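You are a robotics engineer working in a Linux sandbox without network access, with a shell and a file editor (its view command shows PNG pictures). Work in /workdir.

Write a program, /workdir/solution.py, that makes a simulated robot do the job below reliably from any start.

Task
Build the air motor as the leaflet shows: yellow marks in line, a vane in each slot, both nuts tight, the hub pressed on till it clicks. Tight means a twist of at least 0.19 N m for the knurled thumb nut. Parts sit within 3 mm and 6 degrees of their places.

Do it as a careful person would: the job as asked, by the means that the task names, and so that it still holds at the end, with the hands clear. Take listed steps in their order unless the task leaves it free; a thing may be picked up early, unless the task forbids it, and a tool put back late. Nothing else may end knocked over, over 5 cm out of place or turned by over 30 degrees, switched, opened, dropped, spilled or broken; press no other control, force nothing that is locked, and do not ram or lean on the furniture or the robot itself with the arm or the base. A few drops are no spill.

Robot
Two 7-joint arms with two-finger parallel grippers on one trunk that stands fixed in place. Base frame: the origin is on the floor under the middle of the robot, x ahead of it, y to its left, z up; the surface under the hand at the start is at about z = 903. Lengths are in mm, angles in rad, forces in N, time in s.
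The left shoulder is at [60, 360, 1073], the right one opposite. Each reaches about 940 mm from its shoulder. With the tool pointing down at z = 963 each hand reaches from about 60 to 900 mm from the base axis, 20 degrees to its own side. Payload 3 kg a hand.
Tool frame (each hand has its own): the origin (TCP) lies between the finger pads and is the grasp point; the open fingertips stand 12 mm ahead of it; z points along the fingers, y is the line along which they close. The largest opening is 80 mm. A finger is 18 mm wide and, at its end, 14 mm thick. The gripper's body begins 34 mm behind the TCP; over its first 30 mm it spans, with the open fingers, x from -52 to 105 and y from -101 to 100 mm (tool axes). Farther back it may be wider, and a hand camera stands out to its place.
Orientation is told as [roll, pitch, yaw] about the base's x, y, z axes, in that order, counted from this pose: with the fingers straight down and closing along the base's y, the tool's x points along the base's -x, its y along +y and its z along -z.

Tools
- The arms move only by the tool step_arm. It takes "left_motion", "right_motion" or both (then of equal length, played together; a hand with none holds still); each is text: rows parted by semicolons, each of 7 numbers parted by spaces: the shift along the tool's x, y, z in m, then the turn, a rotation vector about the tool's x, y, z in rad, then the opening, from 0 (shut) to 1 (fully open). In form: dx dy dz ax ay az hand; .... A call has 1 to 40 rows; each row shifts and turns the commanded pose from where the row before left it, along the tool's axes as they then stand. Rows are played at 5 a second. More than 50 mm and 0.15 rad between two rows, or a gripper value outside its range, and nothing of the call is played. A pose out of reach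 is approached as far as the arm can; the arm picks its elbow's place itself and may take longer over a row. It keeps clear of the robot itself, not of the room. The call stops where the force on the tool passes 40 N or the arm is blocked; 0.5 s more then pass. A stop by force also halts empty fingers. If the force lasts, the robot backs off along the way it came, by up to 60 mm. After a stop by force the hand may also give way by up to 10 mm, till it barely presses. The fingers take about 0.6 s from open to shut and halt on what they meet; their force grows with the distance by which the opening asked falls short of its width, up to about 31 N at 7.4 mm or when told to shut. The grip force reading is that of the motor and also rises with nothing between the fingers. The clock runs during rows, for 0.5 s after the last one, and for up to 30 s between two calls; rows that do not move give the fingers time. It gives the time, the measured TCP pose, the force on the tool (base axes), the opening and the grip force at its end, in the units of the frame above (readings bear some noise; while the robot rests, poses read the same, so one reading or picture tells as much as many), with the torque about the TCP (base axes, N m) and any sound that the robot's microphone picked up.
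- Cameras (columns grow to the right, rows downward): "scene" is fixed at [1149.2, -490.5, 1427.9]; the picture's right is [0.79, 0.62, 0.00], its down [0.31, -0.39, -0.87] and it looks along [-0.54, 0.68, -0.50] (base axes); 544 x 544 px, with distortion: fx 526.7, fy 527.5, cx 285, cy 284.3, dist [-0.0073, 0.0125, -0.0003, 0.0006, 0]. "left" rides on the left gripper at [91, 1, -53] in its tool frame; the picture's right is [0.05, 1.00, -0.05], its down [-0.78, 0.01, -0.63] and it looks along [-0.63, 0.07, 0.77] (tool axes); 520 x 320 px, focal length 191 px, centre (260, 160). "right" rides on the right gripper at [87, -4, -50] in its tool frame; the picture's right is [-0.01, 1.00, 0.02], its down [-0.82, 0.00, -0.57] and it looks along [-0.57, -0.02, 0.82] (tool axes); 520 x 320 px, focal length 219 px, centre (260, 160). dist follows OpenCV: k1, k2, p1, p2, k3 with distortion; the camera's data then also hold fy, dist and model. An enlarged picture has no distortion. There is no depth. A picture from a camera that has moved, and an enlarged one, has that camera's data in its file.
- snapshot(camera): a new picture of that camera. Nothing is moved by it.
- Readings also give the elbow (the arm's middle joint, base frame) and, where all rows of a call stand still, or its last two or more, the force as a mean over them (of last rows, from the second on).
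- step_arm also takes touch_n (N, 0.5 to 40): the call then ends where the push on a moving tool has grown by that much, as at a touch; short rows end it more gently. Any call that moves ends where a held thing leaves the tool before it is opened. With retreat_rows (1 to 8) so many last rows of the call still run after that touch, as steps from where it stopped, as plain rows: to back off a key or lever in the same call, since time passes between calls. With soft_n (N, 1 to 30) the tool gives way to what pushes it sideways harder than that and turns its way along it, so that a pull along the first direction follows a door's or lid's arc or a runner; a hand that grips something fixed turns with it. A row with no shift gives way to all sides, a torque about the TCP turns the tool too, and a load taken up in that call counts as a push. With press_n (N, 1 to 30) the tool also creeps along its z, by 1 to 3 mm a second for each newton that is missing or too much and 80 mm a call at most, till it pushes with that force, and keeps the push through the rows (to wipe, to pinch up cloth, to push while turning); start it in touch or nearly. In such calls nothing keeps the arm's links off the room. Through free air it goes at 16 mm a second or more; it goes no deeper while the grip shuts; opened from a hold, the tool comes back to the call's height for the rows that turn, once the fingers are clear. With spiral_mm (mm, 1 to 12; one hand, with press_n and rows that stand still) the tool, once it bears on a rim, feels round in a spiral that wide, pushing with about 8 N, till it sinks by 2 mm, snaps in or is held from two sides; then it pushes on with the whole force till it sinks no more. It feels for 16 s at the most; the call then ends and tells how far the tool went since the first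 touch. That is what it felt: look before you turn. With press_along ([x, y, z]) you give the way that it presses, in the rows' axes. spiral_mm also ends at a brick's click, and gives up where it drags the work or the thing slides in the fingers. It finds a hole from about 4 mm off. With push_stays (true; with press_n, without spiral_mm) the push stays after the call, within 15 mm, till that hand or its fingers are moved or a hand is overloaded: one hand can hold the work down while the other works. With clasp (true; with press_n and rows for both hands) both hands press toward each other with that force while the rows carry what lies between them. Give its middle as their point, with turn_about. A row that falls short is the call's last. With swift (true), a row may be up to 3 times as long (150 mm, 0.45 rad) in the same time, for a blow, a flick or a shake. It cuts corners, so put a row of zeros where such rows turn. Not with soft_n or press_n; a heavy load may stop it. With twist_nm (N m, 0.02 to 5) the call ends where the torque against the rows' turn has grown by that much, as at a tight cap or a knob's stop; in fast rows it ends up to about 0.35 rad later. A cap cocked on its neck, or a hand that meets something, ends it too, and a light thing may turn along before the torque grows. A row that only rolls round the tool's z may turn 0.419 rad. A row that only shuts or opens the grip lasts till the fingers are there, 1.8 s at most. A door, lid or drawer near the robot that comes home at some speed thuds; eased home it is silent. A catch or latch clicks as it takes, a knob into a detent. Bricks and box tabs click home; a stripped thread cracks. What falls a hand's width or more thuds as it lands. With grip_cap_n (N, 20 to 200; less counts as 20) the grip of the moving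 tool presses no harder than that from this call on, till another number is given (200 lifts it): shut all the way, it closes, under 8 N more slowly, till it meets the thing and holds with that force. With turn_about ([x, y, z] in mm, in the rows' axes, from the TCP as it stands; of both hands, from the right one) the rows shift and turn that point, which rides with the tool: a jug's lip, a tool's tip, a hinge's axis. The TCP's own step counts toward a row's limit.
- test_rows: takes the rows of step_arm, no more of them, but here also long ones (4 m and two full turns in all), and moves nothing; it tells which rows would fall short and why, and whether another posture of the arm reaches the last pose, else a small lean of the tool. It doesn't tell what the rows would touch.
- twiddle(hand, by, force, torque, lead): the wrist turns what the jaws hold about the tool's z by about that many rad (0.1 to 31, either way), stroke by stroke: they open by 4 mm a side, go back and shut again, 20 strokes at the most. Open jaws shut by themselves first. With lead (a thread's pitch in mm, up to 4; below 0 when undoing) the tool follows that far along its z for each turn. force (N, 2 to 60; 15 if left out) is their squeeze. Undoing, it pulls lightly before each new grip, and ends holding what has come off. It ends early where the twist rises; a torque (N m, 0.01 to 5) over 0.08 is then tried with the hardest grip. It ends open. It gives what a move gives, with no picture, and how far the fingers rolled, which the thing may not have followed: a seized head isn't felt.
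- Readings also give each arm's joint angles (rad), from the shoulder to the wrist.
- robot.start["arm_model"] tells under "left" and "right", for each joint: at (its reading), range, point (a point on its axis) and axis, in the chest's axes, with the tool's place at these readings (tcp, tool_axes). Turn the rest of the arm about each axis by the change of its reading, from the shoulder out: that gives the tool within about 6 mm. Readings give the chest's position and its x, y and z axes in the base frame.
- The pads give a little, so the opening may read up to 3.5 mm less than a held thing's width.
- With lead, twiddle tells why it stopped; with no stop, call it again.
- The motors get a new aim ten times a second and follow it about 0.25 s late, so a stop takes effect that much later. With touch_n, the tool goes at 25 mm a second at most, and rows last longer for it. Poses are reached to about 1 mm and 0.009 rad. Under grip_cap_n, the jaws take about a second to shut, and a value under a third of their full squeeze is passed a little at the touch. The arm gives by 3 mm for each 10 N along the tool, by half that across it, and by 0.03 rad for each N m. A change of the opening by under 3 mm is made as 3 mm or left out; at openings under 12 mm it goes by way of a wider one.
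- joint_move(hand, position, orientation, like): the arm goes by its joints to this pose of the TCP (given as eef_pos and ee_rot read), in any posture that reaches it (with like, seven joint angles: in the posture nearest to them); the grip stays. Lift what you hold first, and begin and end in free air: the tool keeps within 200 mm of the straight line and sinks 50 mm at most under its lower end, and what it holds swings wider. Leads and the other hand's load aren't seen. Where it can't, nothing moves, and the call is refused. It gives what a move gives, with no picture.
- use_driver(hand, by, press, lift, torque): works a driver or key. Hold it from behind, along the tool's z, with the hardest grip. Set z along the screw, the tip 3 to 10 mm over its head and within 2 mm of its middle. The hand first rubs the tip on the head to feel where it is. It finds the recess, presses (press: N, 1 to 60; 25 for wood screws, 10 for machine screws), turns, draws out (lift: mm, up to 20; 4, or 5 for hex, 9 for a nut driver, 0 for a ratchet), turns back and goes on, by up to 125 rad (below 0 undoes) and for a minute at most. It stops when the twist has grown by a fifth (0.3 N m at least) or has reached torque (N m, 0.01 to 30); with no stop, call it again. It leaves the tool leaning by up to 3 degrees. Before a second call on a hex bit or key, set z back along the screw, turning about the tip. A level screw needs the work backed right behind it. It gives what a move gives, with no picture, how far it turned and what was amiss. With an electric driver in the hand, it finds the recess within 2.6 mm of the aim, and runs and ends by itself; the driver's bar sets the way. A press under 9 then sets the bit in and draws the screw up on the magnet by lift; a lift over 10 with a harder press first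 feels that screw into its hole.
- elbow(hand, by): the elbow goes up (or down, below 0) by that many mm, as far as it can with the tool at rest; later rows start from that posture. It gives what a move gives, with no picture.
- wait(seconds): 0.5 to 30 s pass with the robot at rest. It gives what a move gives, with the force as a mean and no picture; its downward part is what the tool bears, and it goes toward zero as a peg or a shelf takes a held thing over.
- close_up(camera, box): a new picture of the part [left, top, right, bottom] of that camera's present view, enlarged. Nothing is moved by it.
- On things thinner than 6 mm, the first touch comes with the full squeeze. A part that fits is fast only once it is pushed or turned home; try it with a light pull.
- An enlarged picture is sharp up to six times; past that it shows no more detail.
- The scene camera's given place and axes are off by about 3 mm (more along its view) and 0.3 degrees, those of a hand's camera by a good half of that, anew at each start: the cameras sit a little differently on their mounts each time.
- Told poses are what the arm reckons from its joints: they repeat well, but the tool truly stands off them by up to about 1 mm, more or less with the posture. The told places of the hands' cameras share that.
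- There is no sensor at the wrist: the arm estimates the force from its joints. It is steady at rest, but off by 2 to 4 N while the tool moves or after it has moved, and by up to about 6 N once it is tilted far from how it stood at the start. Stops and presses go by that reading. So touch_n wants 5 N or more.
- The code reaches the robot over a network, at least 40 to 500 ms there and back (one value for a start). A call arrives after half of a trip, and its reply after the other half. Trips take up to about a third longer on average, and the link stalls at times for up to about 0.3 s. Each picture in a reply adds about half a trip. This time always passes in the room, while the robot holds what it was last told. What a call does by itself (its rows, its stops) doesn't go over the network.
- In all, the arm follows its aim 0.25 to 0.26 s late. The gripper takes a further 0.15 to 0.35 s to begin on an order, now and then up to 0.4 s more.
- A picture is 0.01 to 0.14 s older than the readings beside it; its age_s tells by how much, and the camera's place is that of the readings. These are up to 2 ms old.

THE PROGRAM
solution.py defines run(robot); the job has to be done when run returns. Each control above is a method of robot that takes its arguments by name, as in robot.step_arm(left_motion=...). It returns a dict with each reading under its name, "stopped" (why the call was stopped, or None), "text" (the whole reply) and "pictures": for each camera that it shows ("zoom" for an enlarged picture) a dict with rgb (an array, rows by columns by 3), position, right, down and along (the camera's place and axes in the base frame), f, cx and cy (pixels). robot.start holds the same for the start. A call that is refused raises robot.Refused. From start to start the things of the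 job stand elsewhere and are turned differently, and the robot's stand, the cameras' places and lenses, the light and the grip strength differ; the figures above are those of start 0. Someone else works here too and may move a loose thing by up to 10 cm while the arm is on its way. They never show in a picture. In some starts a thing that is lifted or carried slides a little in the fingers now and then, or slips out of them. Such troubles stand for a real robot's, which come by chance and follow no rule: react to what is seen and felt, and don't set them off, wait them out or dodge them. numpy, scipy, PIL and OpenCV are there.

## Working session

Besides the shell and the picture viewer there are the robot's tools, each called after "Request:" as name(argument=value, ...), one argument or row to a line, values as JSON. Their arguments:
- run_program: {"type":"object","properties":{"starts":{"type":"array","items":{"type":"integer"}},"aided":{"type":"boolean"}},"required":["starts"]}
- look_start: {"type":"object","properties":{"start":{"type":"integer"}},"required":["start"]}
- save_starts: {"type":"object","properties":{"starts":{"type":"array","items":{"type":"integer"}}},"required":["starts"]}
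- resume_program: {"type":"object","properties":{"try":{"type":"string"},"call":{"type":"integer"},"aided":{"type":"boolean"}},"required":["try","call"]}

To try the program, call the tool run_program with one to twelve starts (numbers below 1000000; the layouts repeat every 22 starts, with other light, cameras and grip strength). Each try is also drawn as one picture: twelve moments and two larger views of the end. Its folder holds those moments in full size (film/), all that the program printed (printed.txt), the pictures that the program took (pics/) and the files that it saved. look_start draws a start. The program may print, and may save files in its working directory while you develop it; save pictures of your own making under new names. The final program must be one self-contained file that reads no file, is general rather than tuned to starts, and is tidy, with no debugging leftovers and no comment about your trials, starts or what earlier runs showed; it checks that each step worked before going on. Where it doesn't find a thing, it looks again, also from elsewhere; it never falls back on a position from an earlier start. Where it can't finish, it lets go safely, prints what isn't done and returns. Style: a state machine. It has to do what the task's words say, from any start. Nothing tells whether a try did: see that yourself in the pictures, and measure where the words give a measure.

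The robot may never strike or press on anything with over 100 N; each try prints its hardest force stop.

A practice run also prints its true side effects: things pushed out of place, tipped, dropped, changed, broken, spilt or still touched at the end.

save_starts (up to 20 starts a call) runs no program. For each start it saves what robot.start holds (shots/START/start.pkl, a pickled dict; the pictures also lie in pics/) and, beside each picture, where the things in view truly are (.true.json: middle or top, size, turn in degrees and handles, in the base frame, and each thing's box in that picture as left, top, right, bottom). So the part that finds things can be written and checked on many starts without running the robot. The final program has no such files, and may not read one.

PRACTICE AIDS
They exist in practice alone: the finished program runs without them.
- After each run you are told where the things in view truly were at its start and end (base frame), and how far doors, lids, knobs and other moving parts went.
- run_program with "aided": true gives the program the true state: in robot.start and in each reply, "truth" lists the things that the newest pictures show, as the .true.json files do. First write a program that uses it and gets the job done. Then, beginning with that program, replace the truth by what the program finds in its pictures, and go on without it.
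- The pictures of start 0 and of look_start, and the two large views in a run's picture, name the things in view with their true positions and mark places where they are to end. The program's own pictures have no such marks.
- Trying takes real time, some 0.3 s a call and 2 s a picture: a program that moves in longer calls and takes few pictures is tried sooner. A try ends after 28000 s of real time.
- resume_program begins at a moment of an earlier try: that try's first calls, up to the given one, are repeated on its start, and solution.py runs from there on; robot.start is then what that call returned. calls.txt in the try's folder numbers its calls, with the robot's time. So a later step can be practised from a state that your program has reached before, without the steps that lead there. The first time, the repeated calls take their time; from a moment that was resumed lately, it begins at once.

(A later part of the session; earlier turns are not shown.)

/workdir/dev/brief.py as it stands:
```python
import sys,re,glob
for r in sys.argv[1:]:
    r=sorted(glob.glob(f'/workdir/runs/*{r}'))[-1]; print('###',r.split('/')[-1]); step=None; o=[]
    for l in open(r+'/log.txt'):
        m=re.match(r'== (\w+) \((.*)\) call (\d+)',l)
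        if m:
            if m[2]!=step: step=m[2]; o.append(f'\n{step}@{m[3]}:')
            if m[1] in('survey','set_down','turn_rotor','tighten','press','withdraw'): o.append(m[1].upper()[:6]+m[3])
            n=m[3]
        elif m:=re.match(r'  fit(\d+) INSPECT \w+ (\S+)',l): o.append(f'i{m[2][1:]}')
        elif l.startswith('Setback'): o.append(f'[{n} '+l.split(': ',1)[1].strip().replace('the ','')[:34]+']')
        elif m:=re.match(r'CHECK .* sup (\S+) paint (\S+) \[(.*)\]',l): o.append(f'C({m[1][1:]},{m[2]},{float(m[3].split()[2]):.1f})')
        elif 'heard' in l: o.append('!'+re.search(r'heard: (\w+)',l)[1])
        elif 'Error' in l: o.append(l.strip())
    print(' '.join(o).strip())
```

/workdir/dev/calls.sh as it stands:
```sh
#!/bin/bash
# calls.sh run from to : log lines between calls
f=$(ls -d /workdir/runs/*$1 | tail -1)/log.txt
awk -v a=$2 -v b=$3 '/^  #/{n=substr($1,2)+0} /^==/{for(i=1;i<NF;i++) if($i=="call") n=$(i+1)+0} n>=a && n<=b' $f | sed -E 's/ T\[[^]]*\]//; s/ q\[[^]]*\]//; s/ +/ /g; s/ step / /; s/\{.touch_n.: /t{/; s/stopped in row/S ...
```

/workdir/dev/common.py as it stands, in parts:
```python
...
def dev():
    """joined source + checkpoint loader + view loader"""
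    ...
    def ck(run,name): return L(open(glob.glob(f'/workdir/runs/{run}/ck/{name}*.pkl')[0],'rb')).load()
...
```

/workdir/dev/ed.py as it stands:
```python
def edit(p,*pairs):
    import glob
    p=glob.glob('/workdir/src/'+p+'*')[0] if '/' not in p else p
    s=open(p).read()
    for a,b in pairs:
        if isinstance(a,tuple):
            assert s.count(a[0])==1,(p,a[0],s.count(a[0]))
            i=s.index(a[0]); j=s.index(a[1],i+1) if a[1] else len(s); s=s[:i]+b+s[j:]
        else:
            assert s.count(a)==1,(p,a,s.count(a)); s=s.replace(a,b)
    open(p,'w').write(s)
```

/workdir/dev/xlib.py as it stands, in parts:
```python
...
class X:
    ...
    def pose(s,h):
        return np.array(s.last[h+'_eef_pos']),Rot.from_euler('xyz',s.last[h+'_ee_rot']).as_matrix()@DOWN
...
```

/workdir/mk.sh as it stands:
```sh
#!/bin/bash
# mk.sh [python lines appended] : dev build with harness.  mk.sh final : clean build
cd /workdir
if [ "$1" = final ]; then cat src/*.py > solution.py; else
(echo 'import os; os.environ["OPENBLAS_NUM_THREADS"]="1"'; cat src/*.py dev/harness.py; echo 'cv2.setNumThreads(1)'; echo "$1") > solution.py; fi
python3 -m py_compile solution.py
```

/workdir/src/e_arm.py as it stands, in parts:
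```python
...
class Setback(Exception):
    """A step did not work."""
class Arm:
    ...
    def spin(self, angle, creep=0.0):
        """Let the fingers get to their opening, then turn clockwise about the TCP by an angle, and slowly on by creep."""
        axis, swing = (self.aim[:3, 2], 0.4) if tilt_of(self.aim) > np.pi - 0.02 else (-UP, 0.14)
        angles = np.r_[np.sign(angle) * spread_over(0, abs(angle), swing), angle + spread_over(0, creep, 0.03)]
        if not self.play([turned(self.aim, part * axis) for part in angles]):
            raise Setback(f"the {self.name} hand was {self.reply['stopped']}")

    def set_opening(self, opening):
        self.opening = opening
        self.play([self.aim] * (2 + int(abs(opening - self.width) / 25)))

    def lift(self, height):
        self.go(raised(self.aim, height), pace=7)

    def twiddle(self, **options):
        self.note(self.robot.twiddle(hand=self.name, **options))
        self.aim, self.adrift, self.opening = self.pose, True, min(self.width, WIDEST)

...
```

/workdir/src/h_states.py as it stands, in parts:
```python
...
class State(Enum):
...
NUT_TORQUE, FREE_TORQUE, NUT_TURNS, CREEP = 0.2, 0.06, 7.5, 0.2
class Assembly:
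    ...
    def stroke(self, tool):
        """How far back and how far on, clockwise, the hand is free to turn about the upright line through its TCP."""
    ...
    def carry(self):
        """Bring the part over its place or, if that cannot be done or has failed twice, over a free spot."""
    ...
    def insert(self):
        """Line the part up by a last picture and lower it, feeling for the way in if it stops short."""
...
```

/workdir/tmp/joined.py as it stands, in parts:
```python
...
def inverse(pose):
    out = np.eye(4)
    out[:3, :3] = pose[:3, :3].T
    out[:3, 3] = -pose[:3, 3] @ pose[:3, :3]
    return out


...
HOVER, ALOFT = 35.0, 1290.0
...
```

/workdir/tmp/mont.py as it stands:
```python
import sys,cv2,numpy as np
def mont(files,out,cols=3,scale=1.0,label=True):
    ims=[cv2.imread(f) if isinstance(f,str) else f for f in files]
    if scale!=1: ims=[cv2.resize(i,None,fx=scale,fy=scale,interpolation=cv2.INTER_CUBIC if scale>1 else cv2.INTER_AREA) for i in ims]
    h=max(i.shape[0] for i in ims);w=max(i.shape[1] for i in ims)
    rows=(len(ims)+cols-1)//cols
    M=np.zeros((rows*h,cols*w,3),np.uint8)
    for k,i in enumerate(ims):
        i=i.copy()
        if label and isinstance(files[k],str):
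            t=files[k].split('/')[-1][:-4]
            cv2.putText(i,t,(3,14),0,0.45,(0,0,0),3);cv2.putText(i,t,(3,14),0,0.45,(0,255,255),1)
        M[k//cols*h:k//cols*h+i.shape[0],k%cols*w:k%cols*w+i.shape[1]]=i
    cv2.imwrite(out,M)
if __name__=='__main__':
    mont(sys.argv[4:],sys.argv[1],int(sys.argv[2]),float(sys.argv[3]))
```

```bash
cd /workdir && cat runs/032*/printed.txt; dev/calls.sh 032_start2257 340 400 140 | grep -v "sight_motor\|w80\|w79"; free -m | head -2
cat > tmp/e.py <<'E'
import sys; sys.path.insert(0,'/workdir/dev')
from ed import edit
edit('h_',(("        back, on = self.stroke(tool)\n","        arm.lift(HOVER + 10)\n        return State.CHECK\n\n    def check"),'''        back, on = self.stroke(tool)
        if on - back < KNURL + CREEP:
            raise Setback("the hand has no room to turn the nut")
        angle = borne = phase = 0.0
        for _ in range(int(2 * np.pi * NUT_TURNS / (on - back - KNURL / 2)) + 25):
            phase = (phase + CREEP * (borne < NUT_TORQUE)) % KNURL
            running_down = borne < FREE_TORQUE
            start, end = back if running_down else on - phase - CREEP, on - phase
            arm.spin(start - angle)
            arm.opening, angle = 0, end
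            arm.spin(end - start - CREEP, CREEP)
            if arm.width < loose / 2:
                raise Setback("the nut is not between the fingers")
            borne = arm.twist
            arm.set_opening(loose)
            borne -= arm.twist
            proofs += borne >= NUT_TORQUE and not running_down
            self.finished = proofs == 2
            if self.finished:
                break
'''),
('''till it has twice been felt to withstand the full twist."""''','''till it has twice been felt to withstand the full twist.

        How much twist the fingers keep up depends on where they lie on the knurl, so strokes end at varying angles.
        """'''),
("NUT_TORQUE, FREE_TORQUE, NUT_TURNS, CREEP = 0.2, 0.06, 7.5, 0.2\n","NUT_TORQUE, FREE_TORQUE, NUT_TURNS = 0.195, 0.06, 7.5\nCREEP, KNURL = 0.2, 0.52  # the angle of a stroke's slow end, and that after which the nut's outline repeats\n"))
E
python3 tmp/e.py; grep -h -A6 "== tighten" runs/029_start22{47,48}/log.txt | grep -c .
```

```text
== insert (upper bearing) call 350
 #352 853s l 3r p[ 704.3 491. 1030. ] F[-1.7 0.5 1.6] w0.0 g30 
 #353 861s l 40r p[ 727.9 373. 1029.6] F[-1.2 1.6 0.8] w0.0 g30 
 #354 870s l 40r p[ 751.6 255.7 1028.6] F[-2.1 0.5 1.6] w0.0 g30 
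 #355 879s l 40r p[ 775.6 138.2 1028. ] F[-1.2 0.2 0.8] w0.0 g30 
 #356 886s l 35r p[ 795.8 37.7 1027.9] F[ 0.3 0.8 -0.1] w0.0 g30 
 #357 889s l 11r t{8.0} p[ 795.8 37.9 1016.2] F[-1.5 0.5 0. ] w0.0 g30 STOP 8 : touch
 #358 890s l 11r t{8.0} p[ 795.5 38.2 1016.2] F[-1.9 1. 0.2] w0.0 g30 STOP 5 : touch
 left insert 15.4
== press (upper bearing) call 358
 #359 893s l 40r t{22} p[ 795.8 38.3 1015.9] F[-1.9 -0.4 2.9] w0.0 g30 STOP 12 : touch
 #360 895s l 3r p[ 795.9 38.5 1015.4] F[-1.4 -0.3 -0.3] w32.9 g0 
 #361 897s l 8r p[ 796.2 38.5 1060.4] F[-0.5 0.9 1.6] w32.9 g0 
== press (upper bearing) call 361
 #362 902s l 16r p[ 803.5 38.1 1033.1] F[-1.1 -0.7 1.3] w16.9 g0 
 #364 905s l 12r t{8.0} p[803.5 37.7 997.8] F[-0.7 -0.7 1.1] w16.9 g0 
 left press -0.6
 #365 911s l 28r t{33} p[803.4 37. 987. ] F[-0.3 2.3 28.1] w16.9 g0 
 #366 912s l 4r p[803.5 37. 987. ] F[0.2 0.7 2. ] w16.9 g0 
 #367 915s l 8r p[ 803.4 37.5 1032. ] F[-0.3 -0.1 -0.2] w16.9 g0 
== check (upper bearing) call 367
 fit004 check ['bearing'] sup 0.09 d[ 0.25 -0.46 -0.36] r[ 0.15 -0.07 -0.05] at[797.54 36.29 981.38] tilt 0.2
CHECK upper bearing sup 0.09 paint 0.93 [ 0.24 -1.47 -0.36] tilt 0.2
== check (upper bearing) call 371
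 fit006 check ['bearing'] sup 0.11 d[-0.94 0.72 0.55] r[-0.02 0.21 0.08] at[796.36 37.47 982.3 ] tilt 0.2
CHECK upper bearing sup 0.11 paint 0.87 [-0.92 -0.28 0.55] tilt 0.2
Setback in CHECK: the part is not in its place
== recover (upper bearing) call 379
== survey (upper bearing) call 380
 found bearing 7s 0.77 [633. 179. 919.] t87 | 0.74 [781. 35. 996.] t83 | 0.63 [636. 163. 919.] t87 | 0.52 [786. 46. 996.] t85 | 0.47 [ 840. 
 found hub 5s 0.11 [938. -46. 908.] t16 | 0.10 [750. -15. 918.] t3 | 0.08 [929. -40. 917.] t15 | 0.08 [926. -43. 902.] t97 | 0.06 [739. -18.
 found nut 4s 0.64 [803. 169. 913.] t3 | 0.57 [750. 159. 912.] t30 | 0.42 [704. -40. 915.] t77 | 0.37 [692. 44. 915.] t98 | 0.33 [685. 85. 9
== inspect (upper bearing) call 400
               total        used        free      shared  buff/cache   available
Mem:            3983         385        2970          13         876        3597
39
```

```bash
cd /workdir && python3 dev/brief.py 029_start2248 029_start2251 029_start2255 029_start2260 029_start2263 029_start2264 | grep -v "^vane.*: i\.[89][0-9] \(TURN_R[0-9]* \)\?C([^)]*) $" | grep -v "^\(rotor\|cylinder\|end plate\)[^ ]*: i\.[789][0-9] C([^)]*) $" | cut -c1-200
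```

```text
### 029_start2248
lower bearing@0: SURVEY15 i.97 PRESS78 C(.82,1.00,0.1) 
cylinder@109: i.73 SET_DO123 i.78 C(.86,0.60,0.7) 
end plate@251: i.88 C(.92,0.99,1.4) PRESS272 C(.92,0.99,2.0) PRESS281 C(.91,0.99,1.9) 
upper bearing@291: i.97 PRESS309 C(.86,1.00,17.6) PRESS319 C(.83,1.00,5.6) PRESS329 C(.83,1.00,0.3) 
nut 1@339: i.25 SURVEY343 i.33 i.35 i.25 i.14 i.79 TIGHTE398 C(.58,0.95,-0.6) 
nut 2@445: i.19 i.34 i.49 i.26 i.22 i.00 i.00 i.02 SET_DO487 i.83 TIGHTE508 C(.33,0.93,-0.1) 
hub@603: i.84 SET_DO616 i.86 PRESS634 !snap C(.31,0.97,-0.1) 
done@641: WITHDR641
### 029_start2251
lower bearing@0: SURVEY15 i.95 PRESS77 C(.89,1.00,-0.1) 
cylinder@108: i.90 SET_DO121 i.90 C(.93,0.60,0.3) 
vane 4@221: i.00 SURVEY226 i.35 i.33 i.08 i.23 i.00 i.94 TURN_R272 C(.51,0.98,-0.2) 
upper bearing@316: i.96 PRESS334 C(.94,1.00,-0.1) 
nut 1@345: i.50 i.50 i.18 i.87 SET_DO369 i.78 TIGHTE390 C(.63,0.97,0.1) 
nut 2@461: i.91 TIGHTE480 C(.65,0.97,-0.2) 
hub@545: i.83 SET_DO557 i.85 PRESS575 !snap C(.70,1.00,-0.2) 
done@582: WITHDR582
### 029_start2255
lower bearing@0: SURVEY15 i.98 PRESS76 C(.86,1.00,-0.2) 
cylinder@108: i.87 SET_DO120 i.91 C(.80,0.58,0.1) 
vane 4@225: i.00 i.29 i.00 i.00 i.19 i.00 SURVEY249 i.89 TURN_R296 SET_DO312 i.93 C(.49,0.93,-0.1) 
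upper bearing@360: i.97 PRESS380 C(.89,1.00,-0.5) 
nut 1@391: i.85 TIGHTE411 C(.57,0.97,-0.3) 
nut 2@506: i.95 SET_DO521 i.80 TIGHTE543 C(.56,0.97,0.1) 
hub@599: i.79 SET_DO613 i.86 PRESS633 !snap C(.72,1.00,-0.4) 
done@640: WITHDR640
### 029_start2260
lower bearing@0: SURVEY15 i.97 PRESS78 C(.83,1.00,-0.2) 
rotor@88: i.57 i.72 SET_DO108 i.73 C(.68,1.00,0.5) 
upper bearing@278: i.97 PRESS296 C(.85,1.00,-0.3) 
nut 1@307: i.76 TIGHTE325 C(.52,0.97,-0.1) TIGHTE439 C(.57,0.97,-0.1) 
nut 2@531: i.80 TIGHTE549 C(.55,0.97,-0.1) 
hub@629: i.73 SET_DO642 i.83 SET_DO657 i.85 PRESS677 !snap C(.65,1.00,-0.2) 
done@684: WITHDR684
### 029_start2263
lower bearing@0: SURVEY15 i.98 PRESS78 C(.92,1.00,-0.1) 
vane 1@130: i.77 TURN_R134 SET_DO148 i.88 C(.52,0.96,0.1) 
vane 2@172: i.96 TURN_R176 [182 left arm was stopped in row 7 (lef] SURVEY189 i.95 C(.54,0.94,0.5) 
upper bearing@306: i.95 PRESS324 C(.89,1.00,-0.3) 
nut 1@335: i.81 TIGHTE353 C(.67,0.97,-0.1) 
nut 2@427: i.76 [441 right arm fell short] C(.62,1.00,6.8) TIGHTE455 C(.60,0.97,-0.3) 
hub@529: i.00 SURVEY533 i.78 SET_DO565 i.80 SET_DO580 i.86 PRESS598 !snap C(.63,1.00,-0.2) 
done@605: WITHDR605
### 029_start2264
lower bearing@0: SURVEY15 i.93 PRESS77 C(.82,1.00,-0.1) 
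vane 2@156: i.73 TURN_R160 C(.35,0.70,0.3) 
vane 4@210: i.92 TURN_R214 SET_DO228 i.88 C(.39,0.64,0.5) 
end plate@252: i.91 C(.92,0.98,1.2) PRESS279 C(.85,0.98,-0.4) 
upper bearing@290: i.89 PRESS309 C(.72,1.00,-0.7) 
nut 1@320: i.49 i.38 i.66 TIGHTE348 C(.64,0.51,0.2) 
nut 2@417: i.18 i.35 i.71 TIGHTE445 C(.56,0.96,0.0) 
hub@541: i.84 SET_DO556 i.86 PRESS576 !snap C(.57,0.98,-0.1) 
done@583: WITHDR583
```

```bash
cd /workdir && grep -h "sight_motor\|find_base\|^CHECK" runs/029_start2248/log.txt | grep -B1 "^CHECK\|find_base" | grep -v "^--" | sed -E 's/ r\[[^]]*\]//; s/ +/ /g' | cut -c1-120 | grep -v vane | head -40
```

```text
== find_base (lower bearing) call 4 cpu 1
 fit003 find_base ['base'] sup 0.83 d[ 0.6 -0.61 0.8 ] at[772.15 -10.22 953.37] tilt 0.0 size 0.9907
 fit013 sight_motor ['base'] sup 0.79 d[ 0.65 0.03 -0.47] at[772.47 -10.05 952.85] tilt 0.0
CHECK lower bearing sup 0.82 paint 1.00 [0.22 0.04 0.07] tilt 2.6
 fit023 sight_motor ['base'] sup 0.79 d[ 0.56 0.05 -0.1 ] at[772.61 -10.14 952.96] tilt 0.0
CHECK rotor sup 0.72 paint 1.00 [-1.02 -1.4 1.01] tilt 1.5
 fit040 sight_motor ['base'] sup 0.74 d[-0.35 0.57 -1.02] at[772.24 -9.84 952.37] tilt 0.0
CHECK cylinder sup 0.86 paint 0.60 [ 0.69 -0.34 0.66] tilt 0.5
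 fit051 sight_motor ['cylinder'] sup 0.78 d[ 0.57 -0.41 0.82] at[772.8 -10.25 955.48] tilt 0.0
 fit063 sight_motor ['cylinder'] sup 0.81 d[-0.4 0.11 -0.16] at[771.98 -10.32 955.56] tilt 0.0
 fit075 sight_motor ['cylinder'] sup 0.74 d[ 0.47 0.14 -0.11] at[772.02 -10.12 955.7 ] tilt 0.0
 fit087 sight_motor ['cylinder'] sup 0.80 d[ 0.38 0.12 -0.3 ] at[772.07 -10.21 955.61] tilt 0.0
 fit097 sight_motor ['cylinder'] sup 0.93 d[ 0.33 0.36 -1.27] at[772.14 -10.27 954.56] tilt 0.0
CHECK end plate sup 0.92 paint 0.99 [-0.05 -0.17 1.4 ] tilt 0.2
 fit100 sight_motor ['cylinder'] sup 0.92 d[ 0.01 -0.08 -0.96] at[772.25 -10.16 953.74] tilt 0.0
CHECK end plate sup 0.92 paint 0.99 [-0.05 -0.25 1.96] tilt 0.4
 fit103 sight_motor ['cylinder'] sup 0.88 d[-0.19 -0.56 -0.25] at[772.31 -10.2 953.6 ] tilt 0.0
CHECK end plate sup 0.91 paint 0.99 [ 0.04 -0.25 1.88] tilt 0.3
 fit114 sight_motor ['plate'] sup 0.81 d[-0.73 -0.02 1.51] at[772.82 -10.33 981.05] tilt 0.0
CHECK upper bearing sup 0.86 paint 1.00 [-0. 0.44 17.57] tilt 4.0
 fit117 sight_motor ['plate'] sup 0.88 d[-0.27 0.17 -0.47] at[772.84 -9.99 981.1 ] tilt 0.0
CHECK upper bearing sup 0.83 paint 1.00 [-0.43 0.34 5.64] tilt 2.9
 fit120 sight_motor ['plate'] sup 0.93 d[ 0.27 0.07 -0.23] at[773.06 -9.71 981.25] tilt 0.0
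CHECK upper bearing sup 0.83 paint 1.00 [-0.24 0.02 0.31] tilt 3.0
 fit136 sight_motor ['plate'] sup 0.85 d[ 0. -0.21 0.03] at[772.98 -9.96 981.39] tilt 0.0
CHECK nut 1 sup 0.58 paint 0.95 [ 0.01 0.11 -0.55] tilt 0.3
 fit161 sight_motor ['plate'] sup 0.23 d[ 1.02 -0.2 -0.49] at[773.23 -9.8 980.9 ] tilt 0.0
CHECK nut 2 sup 0.33 paint 0.93 [-1.24 0.07 -0.12] tilt 0.4
 fit180 sight_motor ['plate'] sup 0.30 d[ 1.23 -0.19 -0.66] at[773.44 -9.79 980.72] tilt 0.0
CHECK hub sup 0.31 paint 0.97 [ 0.4 0.65 -0.14] tilt 1.4
```

```bash
cd /workdir && R=runs/029_start2248; python3 tmp/mont.py tmp/a.png 1 0.85 $R/fits/161.jpg $R/fits/180.jpg
```

```text
(no output)
```

View /workdir/tmp/a.png

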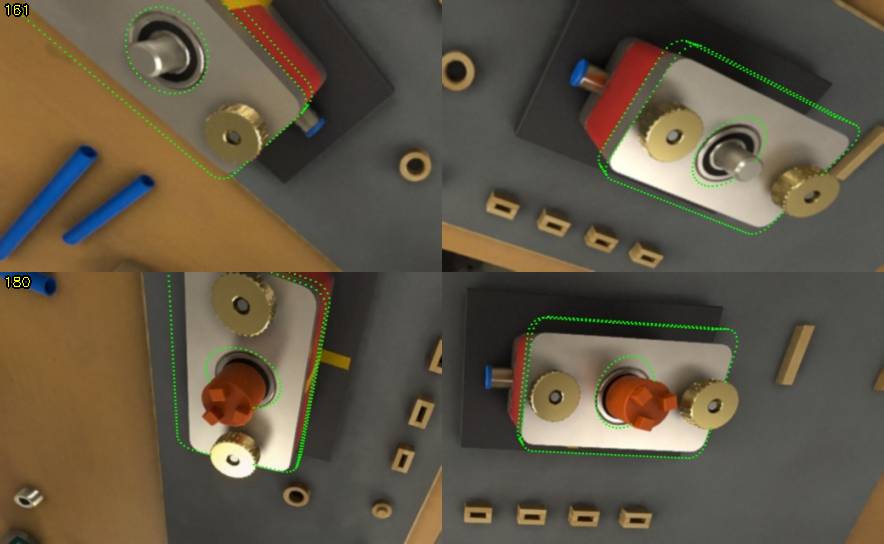

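```bash
cd /workdir && sed -n 1,100p src/a_geometry.py | grep -v "^$"; cat > tmp/t1.py <<'E'
import sys; sys.path.insert(0,'/workdir/dev')
from common import *
G=dev(); globals().update(G)
for r in ('2248','2257','2247','2251','2264'):
    run='029_start'+r
    f=sorted(glob.glob(f'/workdir/runs/{run}/ck/*.pkl'),key=lambda p:int(os.path.basename(p).split('_')[0]))[-1]
    job=ck(run,os.path.basename(f)[:-4]); print(r,np.linalg.svd(job.bench.base.pose[:3,:3])[1]-1,[np.abs(np.linalg.svd(a.aim[:3,:3])[1]-1).max() for a in job.arms])
E
python3 tmp/t1.py
```

```text
import itertools
from collections import Counter
from dataclasses import dataclass
from enum import Enum, auto
from functools import lru_cache
import cv2
import numpy as np
from scipy import ndimage
from scipy.spatial import cKDTree
from scipy.spatial.transform import Rotation
# ---------------------------------------------------------------- poses
UP = np.array([0.0, 0.0, 1.0])
def shift(x=0.0, y=0.0, z=0.0):
    pose = np.eye(4)
    pose[:3, 3] = x, y, z
    return pose
def turn(x=0.0, y=0.0, z=0.0):
    """The pose that turns by the rotation vector (x, y, z)."""
    pose = np.eye(4)
    pose[:3, :3] = cv2.Rodrigues(np.array([x, y, z], float))[0]
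    return pose
def inverse(pose):
    out = np.eye(4)
    out[:3, :3] = pose[:3, :3].T
    out[:3, 3] = -pose[:3, 3] @ pose[:3, :3]
    return out
def carry(pose, points):
    return np.asarray(points, float) @ pose[:3, :3].T + pose[:3, 3]
def raised(pose, height):
    return shift(z=height) @ pose
def placed(pose, point):
    """The same orientation at another place."""
    out = pose.copy()
    out[:3, 3] = point
    return out
def turned(pose, vector, about=None):
    """The pose turned by a rotation vector in base axes, about a point or its own origin."""
    about = pose[:3, 3] if about is None else np.asarray(about, float)
    return shift(*about) @ turn(*vector) @ shift(*-about) @ pose
def turn_between(start, end):
    """The rotation vector, in base axes, from one pose to another."""
    return Rotation.from_matrix(end[:3, :3] @ start[:3, :3].T).as_rotvec()
def steps_between(start, end, pace, swing):
    """Poses up to the end, at most pace mm and swing rad apart."""
    way, twist = (end - start)[:3, 3], turn_between(start, end)
    count = int(max(length(way) / pace, length(twist) / swing)) + 1
    return [shift(*way * share) @ turned(start, twist * share) for share in np.arange(1, count + 1) / count]
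def length(vector):
    return float(np.linalg.norm(vector))
def gap(one, other):
    """How far apart two poses are, in mm at a hand's breadth from their origins."""
    return length((one - other)[:3, 3]) + 100 * length(turn_between(one, other))
def level_gap(one, other):
    """How far apart the origins of two poses are, seen from above."""
    return length((one - other)[:2, 3])
def unit(vectors):
    return vectors / (np.linalg.norm(vectors, axis=-1, keepdims=True) + 1e-12)
def tilt_of(pose):
    return np.arccos(np.clip(pose[..., 2, 2], -1, 1))
def yaw_of(vector):
    return float(np.arctan2(vector[1], vector[0]))
def wrapped(angle, period=2 * np.pi):
    return (angle + period / 2) % period - period / 2
2248 [ 0.2   0.01 -0.  ] [np.float64(2.55351295663786e-14), np.float64(1.9984014443252818e-15)]
2257 [ 0.11  0.05 -0.  ] [np.float64(4.884981308350689e-15), np.float64(1.3322676295501878e-15)]
2247 [ 0.   -0.09 -0.14] [np.float64(1.1102230246251565e-16), np.float64(5.551115123125783e-16)]
2251 [ 0. -0. -0.] [np.float64(8.881784197001252e-16), np.float64(1.7985612998927536e-14)]
2264 [ 0.   -0.03 -0.03] [np.float64(2.6645352591003757e-14), np.float64(8.881784197001252e-16)]
```

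```bash
cd /workdir && cat > tmp/e.py <<'E'
import sys; sys.path.insert(0,'/workdir/dev')
from ed import edit
edit('a_',(("def inverse(pose):","def carry("),""),("from scipy import ndimage\n","from numpy.linalg import inv as inverse\nfrom scipy import ndimage\n"))
edit('h_',("< 3 else 2.5)","< 3 else 3.0)"))
E
python3 tmp/e.py; dev/calls.sh 029_start2249 115 121 140 | grep "#"; dev/calls.sh 029_start2263 436 446 150 | grep -v "fit"
```

```text
 #115 257s r 14r t{8.0} p[913.7 -88.5 944.4] F[2. 1.2 2.2] w46.0 g0 
 #116 259s r 3r p[913.8 -88.8 944.2] F[2.1 1.1 2.3] w31.2 g42 
 #117 261s r 7r p[913.8 -88.7 980. ] F[ 1.2 1.8 -2.5] w31.2 g42 
 #119 267s r 31r p[ 735. -355.2 1070.6] F[0.1 1.4 0. ] w0.0 g30 STOP 21 : the held thing left the tool; the commanded pose is now the measur
 #120 268s r 2r p[ 735.3 -355.3 1070.7] F[ 0.5 1.1 -1. ] w9.9 g0 
 #121 270s r 6r p[ 735.1 -355.2 1105.9] F[ 0.6 0.9 -1. ] w9.9 g0 
 #436 1062s r 14r t{8.0} p[ 821.3 -130.1 930.7] F[ 2.3 -0.4 -1.9] w35.8 g0 
 left grasp -0.5
 #437 1064s r 3r p[ 821.3 -130.1 930.7] F[ 2.4 -0.5 -1.7] w21.8 g31 
 #438 1066s r 7r p[ 821.5 -130.8 965.5] F[ 0.9 0.5 -1.8] w21.8 g30 
== carry (nut 2) call 439
 #440 1072s r 19r p[ 720.7 158.3 1041.2] F[ 1.4 0.9 -1.1] w21.8 g32 
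== insert (nut 2) call 441
 #443 1074s r 3r p[ 720. 154.9 1037.3] F[ 0.6 1.5 -3. ] w21.8 g30 
 #444 1077s r 10r t{8.0} p[ 721.7 156.9 1021.2] F[1.4 2.2 0.7] w21.8 g31 STOP 10 : touch
 #445 1079s r 6r t{8.0} p[ 721.6 156.9 1021.1] F[0.7 1.9 0.9] w21.8 g31 STOP 6 : touch
 left insert 7.6
 #446 1080s r 2r p[ 721.7 156.9 1021.1] F[1.1 2.1 0.4] w29.7 g0 
```

```bash
cd /workdir && ./mk.sh "MAXWALL=5000; MAXCALLS=900" && rm -rf tmp/src_ctx9a && cp -r src tmp/src_ctx9a && python3 -m pyflakes <(cat src/*.py) 2>&1 | head
```

```text
python3.13: No module named pyflakes
```

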